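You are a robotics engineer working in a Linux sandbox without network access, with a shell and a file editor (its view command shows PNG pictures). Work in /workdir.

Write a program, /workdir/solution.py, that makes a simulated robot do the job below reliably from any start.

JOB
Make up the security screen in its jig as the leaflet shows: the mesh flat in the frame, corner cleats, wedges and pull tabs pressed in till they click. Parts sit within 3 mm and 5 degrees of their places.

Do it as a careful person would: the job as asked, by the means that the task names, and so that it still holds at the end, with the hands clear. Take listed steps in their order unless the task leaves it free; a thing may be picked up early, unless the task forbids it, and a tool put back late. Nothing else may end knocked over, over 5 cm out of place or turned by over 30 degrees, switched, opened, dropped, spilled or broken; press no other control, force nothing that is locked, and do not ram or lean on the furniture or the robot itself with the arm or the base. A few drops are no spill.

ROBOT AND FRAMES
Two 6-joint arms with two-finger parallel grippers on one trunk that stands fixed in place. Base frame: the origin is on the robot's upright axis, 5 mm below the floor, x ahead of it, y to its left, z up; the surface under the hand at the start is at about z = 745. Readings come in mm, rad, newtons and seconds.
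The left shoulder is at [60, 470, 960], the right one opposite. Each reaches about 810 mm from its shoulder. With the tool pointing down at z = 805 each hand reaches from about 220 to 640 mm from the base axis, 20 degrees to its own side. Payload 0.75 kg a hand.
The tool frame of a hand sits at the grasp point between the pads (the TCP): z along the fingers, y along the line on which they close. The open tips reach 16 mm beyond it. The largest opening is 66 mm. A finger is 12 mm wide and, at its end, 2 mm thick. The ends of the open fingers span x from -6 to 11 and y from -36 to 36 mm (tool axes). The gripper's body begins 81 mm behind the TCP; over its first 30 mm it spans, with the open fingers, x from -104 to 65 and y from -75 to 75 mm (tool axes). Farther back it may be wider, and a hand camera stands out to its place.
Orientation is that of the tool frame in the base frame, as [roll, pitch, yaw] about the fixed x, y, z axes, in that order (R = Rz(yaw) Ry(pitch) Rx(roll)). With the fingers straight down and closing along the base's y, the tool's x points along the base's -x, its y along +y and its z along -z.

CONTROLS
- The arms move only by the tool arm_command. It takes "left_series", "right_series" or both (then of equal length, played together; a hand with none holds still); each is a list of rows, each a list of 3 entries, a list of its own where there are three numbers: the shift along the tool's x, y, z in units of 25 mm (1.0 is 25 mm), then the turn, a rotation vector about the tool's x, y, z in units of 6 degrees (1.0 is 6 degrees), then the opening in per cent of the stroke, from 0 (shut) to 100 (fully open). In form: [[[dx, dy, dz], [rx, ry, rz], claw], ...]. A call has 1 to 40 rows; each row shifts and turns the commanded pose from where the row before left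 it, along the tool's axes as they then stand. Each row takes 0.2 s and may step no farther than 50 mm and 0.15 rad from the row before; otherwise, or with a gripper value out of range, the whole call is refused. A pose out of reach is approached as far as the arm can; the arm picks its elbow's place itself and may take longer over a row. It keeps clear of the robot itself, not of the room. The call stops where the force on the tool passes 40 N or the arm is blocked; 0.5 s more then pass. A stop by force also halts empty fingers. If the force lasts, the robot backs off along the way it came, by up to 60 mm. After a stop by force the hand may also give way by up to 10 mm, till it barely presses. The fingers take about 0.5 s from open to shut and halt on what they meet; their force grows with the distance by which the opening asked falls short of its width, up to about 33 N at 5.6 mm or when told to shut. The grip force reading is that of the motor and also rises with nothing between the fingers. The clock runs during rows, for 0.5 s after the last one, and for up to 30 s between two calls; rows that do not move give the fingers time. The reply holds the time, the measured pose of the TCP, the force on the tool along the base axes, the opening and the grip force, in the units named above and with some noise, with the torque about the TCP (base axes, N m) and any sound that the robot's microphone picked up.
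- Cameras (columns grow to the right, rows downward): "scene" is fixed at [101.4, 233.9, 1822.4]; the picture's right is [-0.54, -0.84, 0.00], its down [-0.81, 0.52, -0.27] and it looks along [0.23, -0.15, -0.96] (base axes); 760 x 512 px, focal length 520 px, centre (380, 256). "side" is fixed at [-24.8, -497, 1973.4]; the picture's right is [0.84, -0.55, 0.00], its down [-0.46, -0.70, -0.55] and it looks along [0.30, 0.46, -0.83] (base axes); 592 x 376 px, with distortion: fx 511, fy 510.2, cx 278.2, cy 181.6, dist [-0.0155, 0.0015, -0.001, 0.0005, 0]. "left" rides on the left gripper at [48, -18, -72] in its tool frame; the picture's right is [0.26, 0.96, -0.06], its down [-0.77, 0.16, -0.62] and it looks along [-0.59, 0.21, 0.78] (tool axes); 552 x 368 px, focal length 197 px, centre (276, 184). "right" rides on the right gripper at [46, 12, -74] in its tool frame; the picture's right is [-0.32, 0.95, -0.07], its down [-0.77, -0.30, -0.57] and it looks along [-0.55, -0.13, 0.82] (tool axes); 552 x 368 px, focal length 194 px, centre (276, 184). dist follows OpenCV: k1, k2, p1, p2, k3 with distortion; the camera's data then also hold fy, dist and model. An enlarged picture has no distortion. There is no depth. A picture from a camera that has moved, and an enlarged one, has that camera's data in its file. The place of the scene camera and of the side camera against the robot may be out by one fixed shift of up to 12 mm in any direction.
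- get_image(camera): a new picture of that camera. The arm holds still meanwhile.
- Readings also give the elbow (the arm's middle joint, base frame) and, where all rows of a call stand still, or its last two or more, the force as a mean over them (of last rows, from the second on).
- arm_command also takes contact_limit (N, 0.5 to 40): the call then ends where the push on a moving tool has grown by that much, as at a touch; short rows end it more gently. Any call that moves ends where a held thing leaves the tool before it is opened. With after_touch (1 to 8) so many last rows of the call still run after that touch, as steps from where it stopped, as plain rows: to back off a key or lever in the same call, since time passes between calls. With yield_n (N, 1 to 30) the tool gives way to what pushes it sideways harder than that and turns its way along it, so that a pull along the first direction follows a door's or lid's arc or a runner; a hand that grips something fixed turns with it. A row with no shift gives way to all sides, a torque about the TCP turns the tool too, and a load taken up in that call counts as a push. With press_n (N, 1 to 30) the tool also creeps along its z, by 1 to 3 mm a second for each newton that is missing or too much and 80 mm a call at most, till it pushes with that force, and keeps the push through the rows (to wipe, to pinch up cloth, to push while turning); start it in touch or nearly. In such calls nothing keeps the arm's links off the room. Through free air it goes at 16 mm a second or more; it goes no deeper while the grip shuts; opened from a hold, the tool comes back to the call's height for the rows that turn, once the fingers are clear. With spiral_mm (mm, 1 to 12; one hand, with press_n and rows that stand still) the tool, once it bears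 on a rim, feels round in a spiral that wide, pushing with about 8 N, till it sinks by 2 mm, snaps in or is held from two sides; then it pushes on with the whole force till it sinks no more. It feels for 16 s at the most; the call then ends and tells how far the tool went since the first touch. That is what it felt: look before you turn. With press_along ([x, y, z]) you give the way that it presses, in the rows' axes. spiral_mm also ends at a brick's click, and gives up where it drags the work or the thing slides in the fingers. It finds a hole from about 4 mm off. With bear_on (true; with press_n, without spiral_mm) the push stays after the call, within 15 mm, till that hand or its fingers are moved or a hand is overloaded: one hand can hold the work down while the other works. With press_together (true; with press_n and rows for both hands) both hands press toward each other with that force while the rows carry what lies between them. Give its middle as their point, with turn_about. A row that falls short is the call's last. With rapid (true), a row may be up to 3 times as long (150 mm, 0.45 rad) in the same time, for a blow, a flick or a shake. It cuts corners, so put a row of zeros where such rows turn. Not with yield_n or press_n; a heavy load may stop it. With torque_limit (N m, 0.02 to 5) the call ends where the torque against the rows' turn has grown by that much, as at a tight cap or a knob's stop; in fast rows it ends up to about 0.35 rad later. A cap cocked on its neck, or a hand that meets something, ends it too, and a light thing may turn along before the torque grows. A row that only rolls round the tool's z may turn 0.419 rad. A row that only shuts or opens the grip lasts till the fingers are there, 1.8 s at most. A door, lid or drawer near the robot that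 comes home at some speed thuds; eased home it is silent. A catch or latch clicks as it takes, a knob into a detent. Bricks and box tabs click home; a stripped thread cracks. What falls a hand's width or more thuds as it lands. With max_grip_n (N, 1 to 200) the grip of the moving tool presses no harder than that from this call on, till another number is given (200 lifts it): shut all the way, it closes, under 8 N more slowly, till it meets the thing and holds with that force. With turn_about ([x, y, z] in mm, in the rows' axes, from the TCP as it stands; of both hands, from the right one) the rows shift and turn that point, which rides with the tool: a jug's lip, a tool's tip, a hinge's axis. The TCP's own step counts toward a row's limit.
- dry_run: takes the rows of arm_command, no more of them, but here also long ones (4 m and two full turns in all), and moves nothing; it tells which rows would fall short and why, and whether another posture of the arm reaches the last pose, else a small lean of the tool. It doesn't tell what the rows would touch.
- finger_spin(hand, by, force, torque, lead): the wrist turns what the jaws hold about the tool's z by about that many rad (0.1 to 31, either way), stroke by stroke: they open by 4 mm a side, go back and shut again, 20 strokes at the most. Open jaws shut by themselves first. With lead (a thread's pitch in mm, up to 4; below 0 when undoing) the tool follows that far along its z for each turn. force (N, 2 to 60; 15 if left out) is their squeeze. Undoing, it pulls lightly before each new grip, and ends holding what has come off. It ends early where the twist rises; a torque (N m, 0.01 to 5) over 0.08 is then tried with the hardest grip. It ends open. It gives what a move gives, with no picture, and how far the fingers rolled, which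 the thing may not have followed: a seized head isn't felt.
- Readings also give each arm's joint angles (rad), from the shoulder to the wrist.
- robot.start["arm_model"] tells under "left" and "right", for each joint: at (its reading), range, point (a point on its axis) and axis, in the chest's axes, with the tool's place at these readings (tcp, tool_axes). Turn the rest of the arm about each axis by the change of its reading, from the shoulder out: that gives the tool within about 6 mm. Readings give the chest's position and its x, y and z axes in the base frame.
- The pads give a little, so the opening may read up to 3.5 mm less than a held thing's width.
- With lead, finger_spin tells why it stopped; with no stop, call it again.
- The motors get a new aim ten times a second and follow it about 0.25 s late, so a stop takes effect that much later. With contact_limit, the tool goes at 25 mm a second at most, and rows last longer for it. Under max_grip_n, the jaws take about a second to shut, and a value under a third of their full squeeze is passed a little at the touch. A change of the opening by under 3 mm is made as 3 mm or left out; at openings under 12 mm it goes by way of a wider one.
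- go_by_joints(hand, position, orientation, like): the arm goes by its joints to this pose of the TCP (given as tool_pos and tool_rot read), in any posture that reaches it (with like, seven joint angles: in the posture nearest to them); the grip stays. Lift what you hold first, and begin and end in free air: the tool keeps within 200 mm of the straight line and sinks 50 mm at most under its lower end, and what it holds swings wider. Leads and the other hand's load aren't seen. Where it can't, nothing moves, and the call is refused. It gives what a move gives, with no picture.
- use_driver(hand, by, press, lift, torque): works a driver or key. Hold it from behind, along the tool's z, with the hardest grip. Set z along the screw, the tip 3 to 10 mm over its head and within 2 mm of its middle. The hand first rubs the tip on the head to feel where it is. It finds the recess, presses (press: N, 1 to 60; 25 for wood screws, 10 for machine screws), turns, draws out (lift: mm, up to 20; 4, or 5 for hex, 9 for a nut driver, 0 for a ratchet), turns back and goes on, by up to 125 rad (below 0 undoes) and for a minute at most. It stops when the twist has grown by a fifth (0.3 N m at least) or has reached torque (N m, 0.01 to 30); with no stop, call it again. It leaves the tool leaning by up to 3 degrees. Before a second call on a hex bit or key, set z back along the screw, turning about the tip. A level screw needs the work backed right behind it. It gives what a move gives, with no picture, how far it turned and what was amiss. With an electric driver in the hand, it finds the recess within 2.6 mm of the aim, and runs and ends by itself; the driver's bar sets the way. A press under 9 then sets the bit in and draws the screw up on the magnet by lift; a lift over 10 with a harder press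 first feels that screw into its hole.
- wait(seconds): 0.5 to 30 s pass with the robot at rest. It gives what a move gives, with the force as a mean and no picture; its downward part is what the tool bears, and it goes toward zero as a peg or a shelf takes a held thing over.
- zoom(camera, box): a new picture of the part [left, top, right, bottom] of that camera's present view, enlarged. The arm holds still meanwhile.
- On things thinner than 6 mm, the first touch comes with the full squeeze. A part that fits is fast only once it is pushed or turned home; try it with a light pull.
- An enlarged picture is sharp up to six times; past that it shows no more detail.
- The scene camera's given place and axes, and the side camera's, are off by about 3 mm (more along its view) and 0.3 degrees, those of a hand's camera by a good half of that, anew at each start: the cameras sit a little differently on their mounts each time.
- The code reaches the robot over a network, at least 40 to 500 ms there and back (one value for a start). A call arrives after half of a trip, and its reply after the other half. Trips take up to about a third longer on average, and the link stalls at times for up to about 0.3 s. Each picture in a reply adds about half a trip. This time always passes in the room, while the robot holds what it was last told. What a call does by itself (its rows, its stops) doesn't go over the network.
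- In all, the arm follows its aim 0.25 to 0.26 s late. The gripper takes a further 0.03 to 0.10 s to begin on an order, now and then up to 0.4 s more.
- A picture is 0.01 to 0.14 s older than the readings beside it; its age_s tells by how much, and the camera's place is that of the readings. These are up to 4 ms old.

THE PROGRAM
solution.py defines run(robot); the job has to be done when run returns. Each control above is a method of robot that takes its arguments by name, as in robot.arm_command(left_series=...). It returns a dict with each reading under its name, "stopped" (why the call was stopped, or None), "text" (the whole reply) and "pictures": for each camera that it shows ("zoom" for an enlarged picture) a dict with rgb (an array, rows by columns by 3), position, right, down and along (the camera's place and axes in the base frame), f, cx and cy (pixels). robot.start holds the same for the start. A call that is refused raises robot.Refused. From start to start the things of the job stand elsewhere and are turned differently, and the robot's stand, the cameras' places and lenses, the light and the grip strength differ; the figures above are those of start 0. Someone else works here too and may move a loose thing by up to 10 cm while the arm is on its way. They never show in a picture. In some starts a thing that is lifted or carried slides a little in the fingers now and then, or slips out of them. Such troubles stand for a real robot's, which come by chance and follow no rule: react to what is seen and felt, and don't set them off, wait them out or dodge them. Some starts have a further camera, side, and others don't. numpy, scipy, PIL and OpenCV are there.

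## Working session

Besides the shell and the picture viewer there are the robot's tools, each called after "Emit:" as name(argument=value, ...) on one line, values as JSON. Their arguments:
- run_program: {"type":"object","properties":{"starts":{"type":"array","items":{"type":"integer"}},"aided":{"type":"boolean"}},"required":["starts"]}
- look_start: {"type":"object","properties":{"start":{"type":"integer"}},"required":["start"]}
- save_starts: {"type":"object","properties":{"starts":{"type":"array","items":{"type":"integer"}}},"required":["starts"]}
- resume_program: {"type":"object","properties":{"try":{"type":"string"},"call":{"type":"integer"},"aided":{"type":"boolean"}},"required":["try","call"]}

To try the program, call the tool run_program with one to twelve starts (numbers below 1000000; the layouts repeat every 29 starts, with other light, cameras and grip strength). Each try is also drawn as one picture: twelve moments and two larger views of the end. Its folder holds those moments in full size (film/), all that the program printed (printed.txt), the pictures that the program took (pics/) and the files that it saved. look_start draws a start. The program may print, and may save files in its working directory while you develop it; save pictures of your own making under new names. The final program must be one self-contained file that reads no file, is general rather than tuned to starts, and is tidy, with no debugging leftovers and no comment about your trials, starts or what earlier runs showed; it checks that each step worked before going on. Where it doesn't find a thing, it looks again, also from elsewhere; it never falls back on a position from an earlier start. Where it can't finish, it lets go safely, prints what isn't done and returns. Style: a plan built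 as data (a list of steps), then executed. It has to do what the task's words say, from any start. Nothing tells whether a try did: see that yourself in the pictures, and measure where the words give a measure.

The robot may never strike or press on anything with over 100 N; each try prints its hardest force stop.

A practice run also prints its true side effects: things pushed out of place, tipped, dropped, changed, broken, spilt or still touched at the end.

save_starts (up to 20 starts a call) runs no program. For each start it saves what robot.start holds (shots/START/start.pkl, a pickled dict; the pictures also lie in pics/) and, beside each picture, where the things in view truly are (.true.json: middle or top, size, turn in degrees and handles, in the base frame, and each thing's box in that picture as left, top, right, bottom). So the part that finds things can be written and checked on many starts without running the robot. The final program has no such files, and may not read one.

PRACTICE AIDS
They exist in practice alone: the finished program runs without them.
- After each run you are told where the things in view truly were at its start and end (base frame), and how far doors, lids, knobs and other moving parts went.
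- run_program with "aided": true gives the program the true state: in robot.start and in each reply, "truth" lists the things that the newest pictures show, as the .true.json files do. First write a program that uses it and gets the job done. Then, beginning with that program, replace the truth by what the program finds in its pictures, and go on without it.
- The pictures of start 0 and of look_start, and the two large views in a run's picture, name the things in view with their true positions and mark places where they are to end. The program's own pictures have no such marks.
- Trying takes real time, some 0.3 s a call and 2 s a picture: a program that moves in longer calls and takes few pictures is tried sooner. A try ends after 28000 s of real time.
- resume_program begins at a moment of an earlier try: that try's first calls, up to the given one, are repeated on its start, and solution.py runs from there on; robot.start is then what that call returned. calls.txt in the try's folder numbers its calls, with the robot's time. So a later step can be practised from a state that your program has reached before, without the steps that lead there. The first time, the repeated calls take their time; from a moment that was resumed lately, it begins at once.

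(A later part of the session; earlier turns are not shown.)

```bash
cd /workdir && cat src/h_work.py
```

```text
# ---------------------------------------------------------------- the work

PADS = np.array([(x, y, 15.0) for x in (-25, 30) for y in (-15, 15)])
MOST_ROUNDS, MOST_KNOCKS = 16, 4
LIGHT_PUSH, FIRM_PUSH = 6.0, 30.0


def nearest_alike(thing, seat):
    return min(alike(thing.kind, seat), key=lambda pose: stride(pose, thing.pose))


def misfit(thing, seat):
    """How far the thing's corners are from their places at most: sideways, and in height."""
    gaps = apart(thing.pose, nearest_alike(thing, seat), thing.kind.shape.corners)
    return gaps[:2].max(), gaps[2]


class Fitter:
    """Carries out the steps of the plan with whichever arm suits."""

    def __init__(self, robot):
        self.bench, self.arms = Bench(robot), [Arm(robot, side) for side in SHOULDERS]
        self.parked, self.calibrated = set(), set()
        self.step = self.move = None
        self.shunned, self.clues = [], []

    # ---- getting about

    def park(self, arm):
        if arm not in self.parked:
            way = np.sign(SHOULDERS[arm.side][1])
            pose = shift(190, way * 660, 1030) @ turn(way * 0.9 * Z) @ DOWN
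            arm.anchor()
            arm.follow(*route(arm, pose, self.bench.bodies(arm.load)))
            self.parked.add(arm)

    def travel(self, arm, pose):
        for other in self.arms:
            if other is not arm:
                self.park(other)
        self.parked.discard(arm)
        arm.anchor()
        arm.arrive(pose, route(arm, pose, self.bench.bodies(arm.load)))

    def nearest_arm(self, point):
        return min(self.arms, key=lambda arm: np.linalg.norm(point - SHOULDERS[arm.side]) + 60 * (arm in self.parked))

    # ---- looking

    def survey(self):
        for arm in self.arms:
            self.park(arm)
        if 'jig' not in self.bench.fixtures:
            self.bench.find_jig()
        self.bench.survey()

    def surroundings(self, arm, *but):
        if arm.load:
            arm.load.pose = arm.pose @ arm.load_in_tool
        return [arm.fingers, *self.bench.bodies(*but)]

    def look(self, arm):
        """A picture from the hand, placed by the jig and the parts that are known to sit in it."""
        view, bench = arm.picture(), self.bench
        if np.linalg.norm((arm.pose - bench.jig)[:2, 3]) < 240:
            seated = [thing for thing in bench.things if thing.seated and thing.kind.name != 'mesh']
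            landmarks = [bench.fixtures['jig'], *(thing.body for thing in seated)]
            others = [body for body in self.surroundings(arm, *seated) if body is not landmarks[0]]
            arm.calibration.learn(view, arm.camera, arm.pose[:3, 3], landmarks, others, least=0.4)
        return view

    def calibrate(self, arm):
        """Looks at the jig in several postures of the wrist."""
        if arm in self.calibrated:
            return
        x, y = self.bench.jig[:2, 3] - SHOULDERS[arm.side][:2]
        toward = shift(*SHOULDERS[arm.side][:2], self.bench.jig[2, 3]) @ turn(np.arctan2(y, x) * Z)
        near = min(np.hypot(x, y) - 60, 540)
        arm.opening = Arm.STROKE
        postures = ((-60, 0, 110, 20, 0, 0), (0, 50, 85, 25, 15, 60), (-20, -50, 80, 5, -15, -60),
                    (20, 0, 75, 30, -15, 10), (0, 0, 75, 0, 10, 120))
        for out, aside, up, lean, roll, spin in postures:
            self.travel(arm, toward @ shift(near + out, aside, up) @ turn(DEG * np.array([roll, -lean, 0]))
                        @ turn(spin * DEG * Z) @ DOWN)
            arm.learn_fingers(self.look(arm))
        self.calibrated.add(arm)

    def refind(self, arm, thing):
        """Finds a loose thing with the hand's camera."""
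        view = self.look(arm)
        view = view.woven(thing.middle) if thing.kind.name == 'mesh' else view
        found = arm.calibration.learn(view, arm.camera, thing.middle, [thing.body], self.surroundings(arm, thing),
                                      thing.doubt, 0.35)
        if not found:
            raise Lost(thing, 'is not where it was')
        thing.pose = found.motion @ thing.pose

    def inspect(self, arm, thing):
        """Goes to look at a thing from above."""
        self.calibrate(arm)
        arm.opening = Arm.STROKE
        self.travel(arm, viewpoint(arm, thing.middle, 60))
        self.refind(arm, thing)

    def search(self, kind):
        """Looks with the hands for the parts of a kind that the scene camera has not found."""
        bench = self.bench
        spots = [*self.clues[-1:], bench.jig[:3, 3], *(board.middle for board in bench.of_kind('board'))]
        spots += [(x, y) for y in (500, 300, 100, -100, -300, -500) for x in (330, 560)]
        for x, y, *_ in spots:
            if len(bench.of_kind(kind.name)) == kind.count:
                return
            point = np.array([x, y, TABLE_HEIGHT])
            arm = self.nearest_arm(point)
            self.calibrate(arm)
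            arm.opening = 0
            if hand_fits(viewpoint(arm, point, 140), 0, bench.bodies()):
                self.travel(arm, viewpoint(arm, point, 140))
                bench.find(Plan(self.look(arm)), kind, [])

    def watch_load(self, arm, *slacks):
        """Finds where the load sits in the fingers, trying these multiples of the usual play."""
        view, thing = self.look(arm), arm.load
        sights = [(view, self.surroundings(arm, thing))]
        doubt = doubt_of((0.5, 0.3, 0.5), (1.5, 0.8, 0.5), arm.pose)
        trials = [match(sights, [thing.body], apply(arm.pose, TIP - 4 * Z), slack ** 2 * doubt) for slack in slacks]
        thing.pose = max(zip(trials, slacks), key=lambda pair: pair[0].score - 1.5 * pair[1])[0].motion @ thing.pose
        arm.load_in_tool = inv(arm.pose) @ thing.pose

    # ---- handling

    def pick(self, move):
        _, arm, thing, grip, *_ = move
        self.calibrate(arm)
        arm.opening = grip.opening
        self.travel(arm, shift((grip.depth + 28) * Z) @ thing.pose @ grip.pose)
        for _ in range(2):
            self.refind(arm, thing)
            arm.settle(shift((grip.depth + 5) * Z) @ thing.pose @ grip.pose, PADS, (1.2, 1.2, 2.0))
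        arm.sink((arm.tip - apply(thing.pose @ grip.pose, TIP))[2])
        arm.grip(0)
        if not -3.5 < arm.width - grip.width < 3:
            self.shunned.append(grip.pose)
            raise Lost(thing, 'was missed by the fingers')
        arm.load, arm.load_in_tool, arm.load_width = thing, inv(arm.pose) @ thing.pose, arm.width
        arm.load_in_tool[1, 3] -= apply(arm.load_in_tool @ grip.pose, TIP)[1]
        arm.glide(35 * Z, 9.0)
        self.watch_load(arm, 3.0, 8.0)

    def bring(self, move, height, slack=1.0):
        """Holds the load at this height exactly above its goal."""
        _, arm, thing, grip, goal, _ = move
        corners = thing.kind.shape.corners

        def target():
            """At the end of the arm's reach, the load is left to droop."""
            level = goal @ inv(arm.load_in_tool)
            tilt = rotvec(goal @ grip.pose @ inv(level)) * (1, 1, 0)
            for share in (0, 0.3, 0.6, 1):
                pose = turn(share * tilt, apply(level, TIP)) @ level
                if np.allclose(arm.joints_for(pose), arm.calibration.joints(pose)):
                    dip = (apply(goal, corners) - apply(pose @ arm.load_in_tool, corners))[:, 2].max()
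                    return shift((height + dip) * Z) @ pose
            self.shunned.append(grip.pose)
            raise Trouble(f'the arm cannot get the {thing.kind.name} there as it is held')

        self.travel(arm, shift(18 * Z) @ target())
        self.watch_load(arm, 2.0, 8.0)
        for attempt in range(6):
            tolerance = slack * 1.12 ** attempt * np.array([0.5, 0.5, 1.4])
            arm.settle(target(), apply(arm.load_in_tool, corners), tolerance)
            self.watch_load(arm, 1.0, 6.0)
            if (apart(arm.pose, target(), apply(arm.load_in_tool, corners)) < 1.5 * tolerance).all():
                return
        raise Trouble(f'the {thing.kind.name} does not come to rest above its place')

    def lower(self, move, beyond=0.0):
        """Lowers the load till it is at its goal where the fingers hold it."""
        arm = move.arm
        arm.sink((arm.tip - apply(move.goal @ inv(arm.load_in_tool), TIP))[2] + beyond)

    def release(self, arm):
        arm.load.pose, arm.load = arm.pose @ arm.load_in_tool, None
        arm.grip(arm.width + RELEASE_ROOM + 1)
        arm.glide(30 * Z, 8.0)

    def set_down(self, move):
        _, arm, thing, _, goal, _ = move
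        shape = thing.kind.shape
        self.bring(move, 6.0, 3.0)
        self.lower(move, 0.8)
        self.release(arm)
        face = min(thing.kind.faces, key=lambda face: np.linalg.norm((face - goal)[2, :3]))
        floor = corners_of(Body(shape, goal))[:, 2].min()
        thing.pose = lying(shape, face, *thing.middle[:2], heading(thing.pose), floor)
        thing.doubt = doubt_of((2.5, 2.5, 0.7), (2, 1, 3), turn(heading(thing.pose) * Z))

    def touch(self, arm, thing, grip):
        """Sets the fingertips down on the thing; gives how much higher than expected they met it."""
        self.calibrate(arm)
        arm.opening, pose = grip.opening, thing.pose @ grip.pose
        self.travel(arm, shift(25 * Z) @ pose)
        self.look(arm)
        arm.settle(shift(8 * Z) @ pose, PADS, (1.2, 1.2, 2.0))
        arm.sink((arm.tip - apply(pose, TIP))[2] + 2.5)
        return (arm.tip - apply(pose, TIP))[2]

    # ---- the manners of a move

    def relay(self, move):
        self.pick(move)
        self.set_down(move)

    def haul(self, move):
        _, arm, thing, grip, goal, _ = move
        self.touch(arm, thing, grip)
        start = arm.pose
        arm.drag(goal @ inv(thing.pose) @ start, LIGHT_PUSH)
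        twist = twist_between(start, arm.pose, apply(start, TIP)) * (1, 1, 0, 0, 0, 1)
        thing.pose, way = twisted(thing.pose, twist, apply(start, TIP)), np.linalg.norm(twist[:3])
        thing.doubt = doubt_of((1.5 + way / 8, 1.5 + way / 8, 0.7), (1, 1, 1 + way / 12))
        arm.glide(30 * Z, 8.0)

    def seat(self, move):
        _, arm, thing, grip, goal, _ = move
        self.pick(move)
        move = move._replace(goal=goal @ shift(-self.step.outward * Y))
        for _ in range(4):
            self.bring(move, self.step.height)
            clicks = arm.clicks
            self.lower(move)
            arm.press(LIGHT_PUSH)
            self.watch_load(arm, 2.0, 6.0)
            if arm.clicks > clicks or misfit(thing, goal)[1] < 4.5:
                break
            arm.glide(15 * Z)
        else:
            self.shunned.append(grip.pose)
            raise Trouble(f'the {thing.kind.name} does not go in')
        thing.clicked = self.step.clicks and (arm.clicks > clicks or arm.press(FIRM_PUSH))
        self.release(arm)
        thing.doubt = doubt_of(1.5, (2, 1.5, 1.5), thing.pose)
        if not thing.clicked:
            self.refind(arm, thing)

    def spread(self, move):
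        """Takes the mesh by its faces and lays it on the frame, far edge first."""
        _, arm, thing, grip, goal, _ = move
        self.inspect(arm, thing)
        thing.doubt, arm.opening = doubt_of(1.0, 0.7), grip.opening
        outside, under, *tilting = sheet_path(thing.body, grip, False)
        self.travel(arm, outside)
        arm.settle(outside, PADS, (2.0, 2.0, 2.0))
        self.look(arm)
        arm.glide((under - arm.pose)[:3, 3])
        in_tool = inv(grip.pose) @ shift((apply(under, TIP) - arm.tip) * (1, 1, 0) @ thing.pose[:3, :3])
        arm.grip(LOOSE)
        self.look(arm)
        arm.follow(*((arm.joints_for(pose), 9.0) for pose in tilting))
        self.look(arm)
        arm.grip(0)
        arm.load, arm.load_in_tool, arm.load_width = thing, in_tool, arm.width
        arm.glide(35 * Z, 9.0)
        self.look(arm)
        outside, *tilting = sheet_path(Body(thing.kind.shape, goal), grip._replace(pose=inv(arm.load_in_tool)), True)
        self.travel(arm, shift(25 * Z) @ tilting[-1])
        self.look(arm)
        arm.settle(shift(15 * Z) @ tilting[-1], apply(arm.load_in_tool, thing.kind.shape.corners), (1.5, 1.5, 3.0))
        self.look(arm)
        arm.glide((tilting[-1] - arm.pose)[2, 3] * Z)
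        arm.load = None
        arm.grip(LOOSE)
        self.look(arm)
        arm.follow(*((arm.joints_for(pose), 9.0) for pose in tilting[-2::-1]))
        self.look(arm)
        arm.glide((outside - tilting[0])[:3, 3])
        arm.glide(30 * Z, 8.0)
        thing.pose, thing.doubt = shift(1.3 * Z) @ goal, doubt_of((5, 5, 1), (1, 1, 3))

    # ---- finishing a part that has been put in

    def press_home(self, thing, seat):
        """Presses on the part where it stands highest, till it sits; tells whether it does."""
        spots = top_spots(thing.kind)
        for attempt in range(4):
            aside, high = misfit(thing, seat)
            if thing.clicked or aside < 2.5 and high < 2.5 and (attempt == 3 or not self.step.clicks):
                return True
            weighted = [(*spot, cost - apply(thing.pose, spot)[2] / 2) for *spot, cost in spots]
            hold = next(holds(self.arms, [thing.pose], touches(weighted), self.bench.bodies(thing)), None)
            if not hold or attempt == 3 or aside > 4 or high > 6:
                break
            self.touch(hold.arm, thing, hold.grip)
            thing.clicked = hold.arm.press(FIRM_PUSH + 3 * attempt if self.step.clicks else 2 * LIGHT_PUSH)
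            hold.arm.glide(30 * Z, 8.0)
            pressed = apply(hold.grip.pose, TIP)
            spots = [(*spot, cost + 3 * (np.linalg.norm(spot - pressed) < 10)) for *spot, cost in spots]
            if not thing.clicked:
                self.refind(hold.arm, thing)
        return False

    def ease_in(self, thing, seat):
        """Slides the mesh on the frame till it lies in its recess; tells whether it does."""
        goal = nearest_alike(thing, seat)
        for _ in range(3):
            self.inspect(self.nearest_arm(thing.middle), thing)
            if misfit(thing, goal)[0] < 1.2:
                return True
            hold = next(holds(self.arms, [thing.pose], touches(top_spots(thing.kind), 45), self.bench.bodies(thing)))
            beyond = shift(1.5 * unit((goal - thing.pose)[:3, 3] * (1, 1, 0))) @ goal
            twist = twist_between(thing.pose, beyond) * (1, 1, 0, 0, 0, 1)
            self.haul(Move(0, hold.arm, thing, hold.grip, twisted(thing.pose, twist), 'haul'))
        return True

    # ---- the steps

    def advance(self):
        """Does the next thing that the step needs; tells whether the step is done."""
        bench, step = self.bench, self.step
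        seat = bench.jig @ shift((bench.scale - 1) * step.place[:3, 3]) @ step.place
        self.search(bench.kinds[step.kind])
        things = [thing for thing in bench.of_kind(step.kind) if not thing.seated]
        if not things:
            raise Trouble(f'no {step.kind} is to be found')
        things = list(filter(bench.on_jig, things)) or things
        for thing in things:
            if misfit(thing, seat)[0] < 25 and step.finish(self, thing, seat):
                thing.pose, thing.seated = nearest_alike(thing, seat), True
                return True
        self.move = step.choose(bench, self.arms, things, seat, self.shunned)
        if not self.move:
            self.inspect(self.nearest_arm(things[0].middle), things[0])
            raise Trouble(f'no hand can take the {step.kind} as it lies')
        if self.move.manner == 'haul':
            self.inspect(self.move.arm, self.move.thing)
        getattr(self, self.move.manner)(self.move)
        return False

    def free_hands(self):
        """Lays down what the hands hold, and lifts them clear."""
        for arm in set(self.arms) - self.parked:
            with contextlib.suppress(Trouble):
                if arm.load:
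                    arm.glide(20 * Z)
                    self.set_down(put_aside(self.bench, self.move))
            if arm.load:
                corners = corners_of(Body(arm.load.kind.shape, arm.pose @ arm.load_in_tool))
                arm.sink(max((corners[:, 2] - self.bench.floor_under(corners, arm.load)).min(), 1))
                self.release(arm)
            else:
                arm.grip(arm.width + 12)
                arm.glide(30 * Z, 8.0)

    def carry_out(self, step):
        """Works at the step till it has been checked as done; after trouble, it begins again with a new look."""
        self.step, self.shunned = step, []
        troubled, stale = False, not any(thing.seated for thing in self.bench.of_kind(step.kind))
        for _ in range(MOST_ROUNDS):
            try:
                if troubled:
                    self.free_hands()
                if troubled or stale:
                    self.survey()
                troubled = stale = False
                if self.advance():
                    return
            except Trouble as trouble:
                print(f'{step.title}: {trouble}')
                troubled = True
                if isinstance(trouble, Lost):
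                    self.bench.things.remove(trouble.thing)
                    self.clues.append(trouble.thing.middle)
            if sum(arm.knocks for arm in self.arms) >= MOST_KNOCKS:
                raise Trouble('the arms keep meeting something')
        raise Trouble('it has not worked after many attempts')


# ---------------------------------------------------------------- the plan

# place: in the jig's frame; the part is lined up at this height above it, and this far outward, before it goes in.
Step = namedtuple('Step', 'title kind place clicks choose finish height outward',
                  defaults=(False, part_move, Fitter.press_home, 13.0, 0.0))
NEAR, RIGHT, FAR, LEFT = range(4)


def frame_side(side, inward=0.0, up=0.0, along=0.0):
    """A pose on one side of the frame, in the jig's frame."""
    half, reach = (FRAME_LONG, FRAME_SHORT)[::SIDES[side % 2]]
    return turn(side * np.pi / 2 * Z) @ shift(along * half, inward - reach, up)


PLAN = [
    Step('far long bar', 'long bar', frame_side(FAR)),
    Step('near long bar', 'long bar', frame_side(NEAR)),
    Step('left short bar', 'short bar', frame_side(LEFT), height=19.0, outward=1.2),
    Step('right short bar', 'short bar', frame_side(RIGHT), height=19.0, outward=1.2),
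    Step('far left cleat', 'cleat', frame_side(LEFT, 0, 6.2, -1), clicks=True),
    Step('far right cleat', 'cleat', frame_side(FAR, 0, 6.2, -1), clicks=True),
    Step('near right cleat', 'cleat', frame_side(RIGHT, 0, 6.2, -1), clicks=True),
    Step('near left cleat', 'cleat', frame_side(NEAR, 0, 6.2, -1), clicks=True),
    Step('mesh', 'mesh', shift(BAR_LEDGE * Z), choose=sheet_move, finish=Fitter.ease_in),
    Step('far long wedge', 'long wedge', frame_side(FAR, 24.1, 7), clicks=True),
    Step('near long wedge', 'long wedge', frame_side(NEAR, 24.1, 7), clicks=True),
    Step('right short wedge', 'short wedge', frame_side(RIGHT, 24.1, 7), clicks=True),
    Step('left short wedge', 'short wedge', frame_side(LEFT, 24.1, 7), clicks=True),
    Step('left pull tab', 'tab', frame_side(LEFT, 8.6, 6.2), clicks=True, height=20.0),
    Step('right pull tab', 'tab', frame_side(RIGHT, 8.6, 6.2), clicks=True, height=20.0),
]


def run(robot):
    fitter, done = Fitter(robot), 0
    try:
        for step in PLAN:
            fitter.carry_out(step)
            done += 1
    except (Trouble, robot.Refused) as trouble:
        print(f'Giving up: {trouble}.')
    with contextlib.suppress(Trouble, robot.Refused):
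        fitter.free_hands()
        for arm in fitter.arms:
            fitter.park(arm)
    print('Not done: ' + ', '.join(step.title for step in PLAN[done:]) if PLAN[done:] else 'The screen is made up.')
```

```bash
cd /workdir && cat src/c_match.py; cat dev/env.py dev/dbg.py dev/rec.py tools/show.py tools/ed.py
```

```text
# ---------------------------------------------------------------- matching models to pictures

Edges = namedtuple('Edges', 'points normals contrast weight blur')
Match = namedtuple('Match', 'motion information score share count')


class View:
    """A picture with the pose of its camera (x right, y down, z along the view)."""

    def __init__(self, picture, pose=None):
        self.rgb = np.asarray(picture['rgb'], np.float32)
        self.focal = picture['f']
        self.centre = np.array([picture['cx'], picture['cy']]) - 0.5
        self.size = np.array(self.rgb.shape[1::-1])
        self.told = shift(np.array(picture['position'], float))
        u, _, v = np.linalg.svd(np.array([picture[axis] for axis in ('right', 'down', 'along')], float).T)
        self.told[:3, :3] = u @ v
        self.pose = self.told if pose is None else pose
        self.smooth = cv2.GaussianBlur(self.rgb, (0, 0), 0.6)

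    def project(self, points):
        """Pixels and depths of the points."""
        local = (np.asarray(points, float) - self.pose[:3, 3]) @ self.pose[:3, :3]
        return self.centre + self.focal * local[..., :2] / np.maximum(local[..., 2:], 1e-3), local[..., 2]

    def rays(self, pixels):
        """Directions through the pixels, each of unit depth."""
        flat = (np.asarray(pixels, float) - self.centre) / self.focal
        return flat @ self.pose[:3, :2].T + self.pose[:3, 2]

    def shows(self, pixels, margin=4):
        return ((pixels > margin) & (pixels < self.size - 1 - margin)).all(-1)

    def woven(self, point):
        """A copy in which wire mesh near the point shows as a plain dark sheet, unlike its shadow."""
        size = int(WIRE_PITCH * self.focal / self.project(point)[1] / 2) * 2 + 3
        tone = np.log(self.smooth.mean(2) + 20)
        wires, gaps = (cv2.morphologyEx(tone, way, np.ones((size, size))) for way in (cv2.MORPH_OPEN, cv2.MORPH_CLOSE))
        weave = (gaps - wires) ** 2
        view = copy.copy(self)
        view.smooth = np.dstack([130 - 80 * weave / (weave + (0.04 + 2 * np.sqrt(np.percentile(weave, 25))) ** 2)] * 3)
        return view


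def sample(image, pixels):
    pixels = pixels.astype(np.float32)
    return cv2.remap(image, pixels[..., 0], pixels[..., 1], cv2.INTER_LINEAR, borderMode=cv2.BORDER_REPLICATE)


def first_hits(view, pixels, bodies, floor):
    """Depth, point, normal and colour of what the models show at the pixels; the table is the backdrop."""
    eye, rays = view.pose[:3, 3], view.rays(pixels)
    depth = (floor - eye[2]) / np.minimum(rays[:, 2], -1e-3)
    normals, colours = np.tile(Z, (len(rays), 1)), np.tile(np.array(GREY, float), (len(rays), 1))
    nearest = np.full(len(rays), np.inf)
    for shape, pose in bodies:
        hit, length, normal, colour = shape.cast(apply(inv(pose), eye), rays @ pose[:3, :3])
        nearer = length < nearest[hit]
        hit = hit[nearer]
        nearest[hit], normals[hit], colours[hit] = length[nearer], normal[nearer] @ pose[:3, :3].T, colour[nearer]
    return nearest, eye + rays * np.where(np.isfinite(nearest), nearest, depth)[:, None], normals, colours


def visible_edges(view, bodies, others, most=700):
    """Points on those edges of the bodies that should show in the view, with the contrast to expect."""
    eye, found = view.pose[:3, 3], []
    for shape, pose in bodies:
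        points, tangents = apply(pose, shape.points), shape.tangents @ pose[:3, :3].T
        pixels, depth = view.project(points)
        run = view.project(points + Shape.SPACING * tangents)[0] - pixels
        rank = shape.rank / np.maximum(np.linalg.norm(run, axis=1), 1e-6)
        use = view.shows(pixels) & (depth > 20) & (rank < 0.3)
        found.append((points[use], tangents[use], pixels[use], depth[use], unit(run[use]), rank[use],
                      shape.first[use] @ pose[:3, :3].T, shape.second[use] @ pose[:3, :3].T, shape.rounding[use]))
    found = [np.concatenate(column) for column in zip(*found)]
    facing = np.array([((eye - found[0]) * normals).sum(1) > 0 for normals in found[6:8]])
    use = np.flatnonzero(facing.any(0))
    use = use[np.argsort(found[5][use])[:3 * most]]
    points, tangents, pixels, depth, run, _, first, second, rounding = (column[use] for column in found)
    outline = ~facing.all(0)[use]
    across = run[:, ::-1] * (-1, 1)

    beside = np.vstack([pixels - 1.1 * across, pixels + 1.1 * across])
    hits = first_hits(view, beside, [*bodies, *others], points[:, 2].min(initial=eye[2]) - 1)
    depths, spots, normals, colours = (np.array(np.split(column, 2)) for column in hits)
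    own = np.abs(((points - spots) * normals).sum(2)) < 0.1
    tones = np.log(colours * (0.65 + 0.35 * normals[..., 2:]) + 20)
    contrast = tones[1] - tones[0]
    strength = np.linalg.norm(contrast, axis=1)
    seen = (own | (depths > depth)).all(0) & ((strength > 0.02) | ~own.all(0) | (normals[0] != normals[1]).any(1))

    skin = unit(np.cross(points - eye, tangents))
    skin = np.where(outline[:, None], skin * np.sign((skin * (first + second)).sum(1))[:, None], unit(first + second))
    points = points + rounding[:, None] * (skin - first - second)
    blur = np.hypot(1, np.where(outline, 0.1, 0.6) * rounding * view.focal / depth)
    sure = (strength > 0.45) & (colours[0] != colours[1]).any(1)
    use = np.flatnonzero(seen)[:most]
    return Edges(points[use], across[use], (unit(contrast) * sure[:, None])[use],
                 np.where(sure, 1.0, np.clip(strength, 0.25, 0.6))[use], blur[use])


def edge_rates(view, edges, pivot):
    """How far each edge point moves across its edge, in pixels, for each component of a twist."""
    pixels, depth = view.project(edges.points)
    slope = np.c_[edges.normals * view.focal, -(edges.normals * (pixels - view.centre)).sum(1)] / depth[:, None]
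    slope = slope @ view.pose[:3, :3].T
    return np.c_[slope, np.cross(edges.points - pivot, slope)]


def edge_evidence(steps, contrast, half):
    """How much the steps of log colour look like the expected edges, from 0 to 1."""
    size = np.where(contrast.any(-1), np.maximum((steps * contrast).sum(-1), 0) / 2, np.linalg.norm(steps, axis=-1))
    return size ** 2 / (size ** 2 + half ** 2)


def edge_peaks(view, edges, reach, count):
    """The likeliest picture edges across each model edge: their offsets in pixels and their evidence."""
    offsets = np.arange(-reach - 2, reach + 2.01, 0.5)
    lines = view.project(edges.points)[0][:, None] + offsets[:, None] * edges.normals[:, None]
    along = edges.normals[:, None, ::-1] * (-1, 1)
    profile = sum(sample(view.smooth, lines + k * along) for k in (-2.4, -1.2, 0, 1.2, 2.4)) / 5
    slope = np.linalg.norm(profile[:, 4:-2] - profile[:, 2:-4], axis=2)
    before, here, after = slope[:, :-2], slope[:, 1:-1], slope[:, 2:]
    tones = np.log(profile + 20)
    evidence = edge_evidence(tones[:, 7:-1] - tones[:, 1:-7], edges.contrast[:, None], 0.12)
    evidence *= (here >= before) & (here > after)
    places = offsets[4:-4] + np.clip(0.25 * (before - after) / np.minimum(before - 2 * here + after, -1e-6), -1, 1)
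    best = np.argsort(-evidence, axis=1)[:, :count]
    return np.take_along_axis(places, best, 1), np.take_along_axis(evidence, best, 1)


def draws(covariance, count):
    """Twists spread by the covariance; the first is zero."""
    values, axes = np.linalg.eigh(covariance)
    noise = np.random.default_rng(count).standard_normal((count, 6))
    noise[0] = 0
    return noise * np.sqrt(np.maximum(values, 0)) @ axes.T


def distinct(twists, scores, rates, spacing, count):
    """The best twists that move the edges differently from each other."""
    metric, kept = rates.T @ rates / len(rates), []
    twists = twists[np.argsort(-scores)]
    while len(twists) and len(kept) < count:
        kept.append(twists[0])
        gaps = twists - twists[0]
        twists = twists[((gaps @ metric) * gaps).sum(1) > spacing ** 2]
    return kept


def rough_twists(view, edges, pivot, doubt, count):
    """Searches widely, on a blurred picture, for twists that lay the model's edges near edges."""
    rates = edge_rates(view, edges, pivot)
    edges = Edges(*(column[:220] for column in edges))
    tones = np.log(view.smooth + 20)
    stiffness = np.linalg.inv(doubt)

    def scores(twists, blur):
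        image = cv2.GaussianBlur(tones, (0, 0), blur)
        turns = Rotation.from_rotvec(twists[:, 3:]).as_matrix()
        pixels = view.project((edges.points - pivot) @ turns.transpose(0, 2, 1) + (pivot + twists[:, None, :3]))[0]
        steps = sample(image, pixels + 1.5 * blur * edges.normals) - sample(image, pixels - 1.5 * blur * edges.normals)
        fit = edge_evidence(steps, edges.contrast.astype(np.float32), 0.25) @ edges.weight / edges.weight.sum()
        return fit - 0.004 * ((twists @ stiffness) * twists).sum(1)

    twists = 1.2 * draws(doubt, 2500)
    for blur, keep in ((4.0, 24), (2.5, 16)):
        best = distinct(twists, scores(twists, blur), rates, 1.5 * blur, keep)
        local = np.linalg.inv(stiffness + rates.T @ rates / len(rates) / (0.6 * blur) ** 2)
        twists = (np.array(best)[:, None] + draws(local, 60)).reshape(-1, 6)
    return distinct(twists, scores(twists, 2.0), rates, 6.0, count)


def settle(rates, peaks, edges, stiffness, pull, twists, windows):
    """Moves each twist to where the model's edges lie on peaks; gives the best, its fit and information."""
    places, evidence = (column.astype(np.float32) for column in peaks)
    products = (rates[:, :, None] * rates[:, None]).reshape(-1, 36)
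    for window in windows:
        width = (window * edges.blur).astype(np.float32)
        moved = (twists @ rates.T).astype(np.float32)
        bond = evidence / (1 + ((places - moved[..., None]) / width[:, None]) ** 2) ** 2
        choice = bond.argmax(2)
        aims = places[np.arange(len(places)), choice]
        bond = np.take_along_axis(bond, choice[..., None], 2)[..., 0] * edges.weight
        weights = bond / width ** 2
        information = (weights @ products).reshape(-1, 6, 6)
        twists = np.linalg.solve(information + stiffness, ((weights * aims) @ rates + stiffness @ pull)[..., None])[..., 0]
    best = np.argmax(bond.sum(1) - 0.7 * (((twists - pull) @ stiffness) * (twists - pull)).sum(1))
    return twists[best], bond[best].sum(), information[best]


def match(sights, bodies, pivot, doubt):
    """The rigid motion of the bodies that fits the pictures best.

    sights are pairs of a view and the other bodies in it; doubt is the covariance of a twist about the pivot.
    """
    stiffness = np.linalg.inv(doubt)
    nothing = Match(np.eye(4), np.zeros((6, 6)), -np.inf, 0.0, 0.0)

    def refined(motion, reach, starts, windows):
        moved = [Body(shape, motion @ pose) for shape, pose in bodies]
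        about = apply(motion, pivot)
        traced = [(view, visible_edges(view, moved, others)) for view, others in sights]
        traced = [(view, edges) for view, edges in traced if len(edges.points) > 5]
        if not traced:
            return nothing
        rates = np.vstack([edge_rates(view, edges, about) for view, edges in traced])
        peaks = [np.vstack(column) for column in zip(*(edge_peaks(*pair, reach, 2 + reach // 4) for pair in traced))]
        edges = Edges(*(np.concatenate(column) for column in zip(*(edges for _, edges in traced))))
        local = np.linalg.inv(stiffness + rates.T @ rates / len(rates) / (reach / 5) ** 2)
        pull = -twist_between(np.eye(4), motion, pivot)
        twist, fit, information = settle(rates, peaks, edges, stiffness, pull, draws(local, starts), windows)
        total = edges.weight.sum()
        score = fit - 0.3 * total - 0.7 * (twist - pull) @ stiffness @ (twist - pull)
        return Match(twisted(motion, twist, about), information, score, fit / total, fit)

    view, others = sights[0]
    edges = visible_edges(view, bodies, others)
    if len(edges.points) <= 5:
        return nothing
    rates = edge_rates(view, edges, pivot)
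    spread = np.sqrt(((rates @ doubt) * rates).sum(1).mean())
    twists = rough_twists(view, edges, pivot, doubt, 3) if spread > 4 else [np.zeros(6)]
    trials = [refined(twisted(np.eye(4), twist, pivot), 12, 40, (4, 3, 2.5, 2, 1.5, 1.5)) for twist in twists]
    trials = [refined(trial.motion, 6, 8, (2.5, 2, 1.5, 1.5)) for trial in sorted(trials, key=lambda t: -t.score)[:2]]
    return refined(max(trials, key=lambda trial: trial.score).motion, 4, 1, (1.5, 1.3, 1.3, 1.3))


def doubt_of(shifts, turns, axes=np.eye(3)):
    """The covariance of a twist from its deviations, in mm and degrees, along the given axes."""
    frame = np.kron(np.eye(2), axes[:3, :3])
    return frame @ np.diag(np.r_[np.ones(3) * shifts, np.ones(3) * turns * DEG] ** 2) @ frame.T


import sys,glob,pickle,time,os
os.environ.setdefault('OMP_NUM_THREADS','1');os.environ.setdefault('OPENBLAS_NUM_THREADS','1')
sys.path.insert(0,'/workdir/tools')
from common import loadpic,log8,S8,truth,Image
for f in sorted(glob.glob('/workdir/src/*.py')): exec(compile(open(f).read(),f,'exec'))
np.set_printoptions(linewidth=200,suppress=True,precision=2)
def overlay(view,bodies,others=(),g=0.7,im=None,col=(0,255,255)):
    if im is None: im=np.ascontiguousarray((255*(view.rgb/255.)**g).astype('uint8'))
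    e=visible_edges(view,bodies,list(others))
    if len(e.points)==0: return im
    pl,ev=edge_peaks(view,e,3,2); ok=((abs(pl)<1.2*e.blur[:,None])&(ev>.3)).any(1)
    for u,o in zip(view.project(e.points)[0],ok): cv2.circle(im,(int(u[0]*16),int(u[1]*16)),12,col if o else (255,0,0),-1,cv2.LINE_AA,4)
    return im
def sheet(ims,cols=3,w=480,out='/tmp/a.png'):
    h=int(w*ims[0].shape[0]/ims[0].shape[1]); ims=[cv2.resize(i,(w,h),interpolation=cv2.INTER_AREA) for i in ims]
    while len(ims)%cols: ims.append(ims[0]*0)
    Image.fromarray(np.vstack([np.hstack(ims[k:k+cols]) for k in range(0,len(ims),cols)])).save(out)
def label(im,t): cv2.putText(im,t,(4,16),0,.55,(0,0,0),3);cv2.putText(im,t,(4,16),0,.55,(255,255,0),1); return im
def readpose(s,h):
    T=shift(np.array(s[h+'_tool_pos'],float));T[:3,:3]=Rotation.from_euler('xyz',s[h+'_tool_rot']).as_matrix();return T
class FakeScene:
    def __init__(s,i):
        L=log8(i); s.L=L
        s.full=[l for l in L if l[0]=='pic' and l[2]=='full'][0]; s.truth=pickle.load(open('/workdir/dev/truth%d.pkl'%i,'rb')); s.full=s.full[4]
        T=[l[1]['rgb'].astype('f4') for l in L if l[0]=='tile']; F=cv2.resize(s.full['rgb'].astype('f4'),(2280,1536))
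        for k in range(9):
            r=F[k//3*512:][:512,k%3*760:][:,:760]; T[k]=T[k]*np.median((r+1)/(T[k]+1))
        s.big=np.vstack([np.hstack(T[k:k+3]) for k in(0,3,6)]); s.n=0
    def get_image(s,camera): return {'pictures':{'scene':s.full}}
    def zoom(s,camera,box):
        s.n+=1; l,t,r,b=box; k=760/(r-l); p=dict(s.full); p.update(f=p['f']*k,cx=(p['cx']-l)*k,cy=(p['cy']-t)*k)
        M=np.array([[3/k,0,3*l+1.5/k-.5],[0,3/k,3*t+1.5/k-.5]])
        p['rgb']=np.clip(cv2.warpAffine(s.big,M,(760,512),flags=cv2.WARP_INVERSE_MAP|cv2.INTER_CUBIC),0,255).astype('u1')
        return {'pictures':{'zoom':p}}
def loadbench(i):
    s,F,T=pickle.load(open('/workdir/dev/bench/bench%d.pkl'%i,'rb')); b=Bench(None); b.scale=s; b.kinds=part_kinds(s)
    b.fixtures.update({k:Body({'jig':Shape(jig_solids(),s),'leaflet':Shape(leaflet_solids()),'rest':Shape(rest_solids())}[k],v) for k,v in F.items() if k not in SHOULDERS})
    b.things=[Thing(b.kinds[n],p,doubt_of(1,1)) for n,p in T if abs(p[1,3])<590 or p[1,3]>0]; b.footprints=np.vstack([apply(p,s.corners) for s,p in [b.fixtures['jig']]+[t.body for t in b.things]]); return b
def topmap(b,extra=(),k=0.36):
    im=np.full((int(760*k),int(1400*k),3),235,'u1'); P=lambda p:np.c_[(700-p[:,1])*k,(900-p[:,0])*k].round().astype('i4')
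    for s in SHOULDERS.values():
        for r in (590,700): cv2.circle(im,tuple(int(v) for v in P(s[None])[0]),int(r*k),(150,150,255),1,cv2.LINE_AA)
    for shape,pose in sorted([*b.bodies(),*extra],key=lambda o:o.pose[2,3]):
        cv2.fillConvexPoly(im,cv2.convexHull(P(apply(pose,shape.corners))),[int(c*.85) for c in shape.colours[0]],cv2.LINE_AA)
    return im
import pickle,os
np.set_printoptions(linewidth=200,suppress=True,precision=1)
def note(*a): LOG.append(('note',' '.join(str(x) for x in a)))
def tw(a,b,about=None):
    t=twist_between(a,b,about); return np.r_[t[:3],t[3:]/DEG]
_arr=Arm.arrive
def arrive(s,pose,*a,**k):
    _arr(s,pose,*a,**k); LOG.append(('move','arrive %s lag %s'%(tw(pose,s.pose),((joints_of(s.side,s.aim)-s.joints)*1000).round().astype(int))))
Arm.arrive=arrive
_gl=Arm.glide
def glide(s,step,*a,**k):
    p=shift(step)@s.pose; r=_gl(s,step,*a,**k); LOG.append(('move','glide %s err %s'%(step,tw(p,s.pose)))); return r
Arm.glide=glide
def save_state(f):
    b=f.bench
    A=[({k:v for k,v in vars(a).items() if k not in('robot','calibration','load')},vars(a.calibration),a in f.parked,a in f.calibrated) for a in f.arms]
    T=[{**vars(t),'kind':t.kind.name} for t in b.things]
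    LOG.append(('state',pickle.dumps((A,T,b.footprints,b.scale,{k:v.pose for k,v in b.fixtures.items()}))))
def load_state(f,blob):
    A,T,fp,s,F=pickle.loads(blob)
    b=f.bench; b.footprints=fp; b.scale=s; b.kinds=part_kinds(s)
    b.fixtures.update({k:Body({'jig':Shape(jig_solids(),s),'leaflet':Shape(leaflet_solids()),'rest':Shape(rest_solids())}[k],v) for k,v in F.items() if k not in SHOULDERS})
    b.things=[]
    for d in T:
        t=Thing(None,None,None); vars(t).update(d); t.kind=b.kinds[t.kind]; b.things.append(t)
    for a,(v,c,p,k) in zip(f.arms,A):
        vars(a).update(v); vars(a.calibration).update(c)
        if p: f.parked.add(a)
        if k: f.calibrated.add(a)
RESUME=[]; LAST=99
_co=Fitter.carry_out; _init=Fitter.__init__
def init(f,robot):
    _init(f,robot); f.skip=0
    if robot.start['time']>1:
        for run_ in RESUME:
            t=None
            for l in pickle.load(open('/workdir/runs/%s/log.pkl'%run_,'rb')):
                if l[0]=='call' and isinstance(l[4],dict): t,n=l[4].get('time'),l[1]
                if l[0]=='state' and t and abs(t-robot.start['time'])<.15 and not f.skip: load_state(f,l[1]); f.skip=sum(t.seated for t in f.bench.things); robot.n=n
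        assert f.skip,'no state'
def carry_out(f,step):
    k=[s.title for s in PLAN].index(step.title)
    if k<f.skip or k>LAST: return
    note('STEP',k,step.title); _co(f,step); save_state(f)
Fitter.carry_out=carry_out; Fitter.__init__=init
def logged(cls,name,fmt):
    old=getattr(cls,name)
    def new(s,*a,**k):
        try: r=old(s,*a,**k)
        except Trouble as e: note('  !',name,e); raise
        note('  ',name,fmt(s,r,*a)); return r
    setattr(cls,name,new)
def seat_of(f): return f.bench.jig@shift((f.bench.scale-1)*f.step.place[:3,3])@f.step.place
def off(f,t):
    g=nearest_alike(t,seat_of(f)); return tw(np.eye(4),inv(g)@t.pose,t.kind.shape.middle)
def gtxt(m): return '%s cost %.1f at %s z %s'%(m.arm.side,m.cost,apply(m.grip.pose,TIP),np.degrees(np.arcsin(m.grip.pose[:2,2])).round())
for n in ('seat','spread'): logged(Fitter,n,lambda f,r,m:'%s off %s click %s'%(gtxt(m),off(f,m.thing),m.thing.clicked))
for n in ('relay','haul'): logged(Fitter,n,lambda f,r,m:'%s to %s'%(gtxt(m),m.thing.middle))
logged(Fitter,'pick',lambda f,r,m:'w %.1f in hand %s'%(m.arm.width,tw(np.eye(4),m.grip.pose@m.arm.load_in_tool,apply(m.grip.pose,TIP))))
logged(Fitter,'touch',lambda f,r,*a:'%.1f'%r)
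logged(Fitter,'lower',lambda f,r,m,*a:'%s'%tw(np.eye(4),inv(m.goal)@m.arm.pose@m.arm.load_in_tool,m.thing.kind.shape.middle))
logged(Fitter,'inspect',lambda f,r,a,t:'%s'%off(f,t))
logged(Arm,'press',lambda a,r,F:'%s %s'%(F,r))
import pickle,traceback,time
_run=run; _match=match; LOG=[]
def match(sights,bodies,pivot,doubt):
    m=_match(sights,bodies,pivot,doubt); t=twist_between(np.eye(4),m.motion,pivot)
    LOG.append(('match',traceback.extract_stack()[-3].name+'.'+traceback.extract_stack()[-2].name,m.share,m.count,t)); return m
class Rec:
    def __init__(s,r): s.r=r; s.start=r.start; s.Refused=r.Refused; s.n=0; LOG.append(('start',s.strip(r.start)))
    def strip(s,r):
        d=dict(r)
        if d.get('pictures'): d['pictures']={k:{a:(cv2.imencode('.png',np.asarray(b))[1] if a=='rgb' else b) for a,b in p.items()} for k,p in d['pictures'].items()}
        return d
    def __getattr__(s,name):
        def call(**k):
            if s.n>1100: raise SystemExit('call cap')
            s.n+=1; who=[f.name for f in traceback.extract_stack()[-7:-1]]
            try: r=getattr(s.r,name)(**k)
            except s.r.Refused as e: LOG.append(('call',s.n,name,k,str(e),who)); raise
            LOG.append(('call',s.n,name,k,s.strip(r),who)); return r
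        return call
def run(robot):
    try: _run(Rec(robot))
    finally: pickle.dump(LOG,open('log.pkl','wb'))
import pickle,sys,numpy as np,glob
np.set_printoptions(linewidth=200,suppress=True,precision=1)
L=pickle.load(open(glob.glob('/workdir/runs/%s*/log.pkl'%sys.argv[1])[0] if '_' not in sys.argv[1] else '/workdir/runs/%s/log.pkl'%sys.argv[1],'rb')); a,b=(int(x) for x in (sys.argv[2:4] or (0,99999))); n=0; mode=sys.argv[4] if len(sys.argv)>4 else 'nm'
for l in L:
    if l[0]=='call': n=l[1]
    if not a<=n<=b: continue
    if l[0]=='note' and 'n' in mode or l[0]=='move' and 'v' in mode: print(n,l[1])
    if l[0]=='state' and 's' in mode: print(n,'state')
    if l[0]=='match' and 'm' in mode: print(n,'  ',l[1],'%.2f/%d'%l[2:4],np.r_[l[4][:3],np.degrees(l[4][3:])])
    if l[0]=='call':
        r=l[4]
        if isinstance(r,str): print(n,'REFUSED',l[2],r); continue
        extra=[t for t in r['text'].split('\n') if not t.startswith(('left_','right_','chest','time','left joints allow','right joints allow'))] if l[2] in('arm_command','go_by_joints') else []
        if extra or r.get('stopped'): print(n,l[2],r.get('stopped'),extra)
        if 'c' in mode and l[2]=='arm_command':
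            h='left' if 'left_series' in l[3] else 'right'; print(n,'.'.join(l[5][-4:-1]),h[0],len(l[3][h+'_series']),r['time'],r[h+'_tool_pos'],'F',r[h+'_force'],'w',r[h+'_grip_width'])
def sub(f,a,b):
    f='/workdir/src/'+f if '/' not in f else f
    s=open(f).read(); assert s.count(a)==1,(f,s.count(a),a); open(f,'w').write(s.replace(a,b))
def between(f,a,b,new):
    f='/workdir/src/'+f if '/' not in f else f
    s=open(f).read(); assert s.count(a)==1,(f,s.count(a),a); i=s.index(a); j=s.index(b,i+1) if b else len(s); open(f,'w').write(s[:i]+new+s[j:])
```

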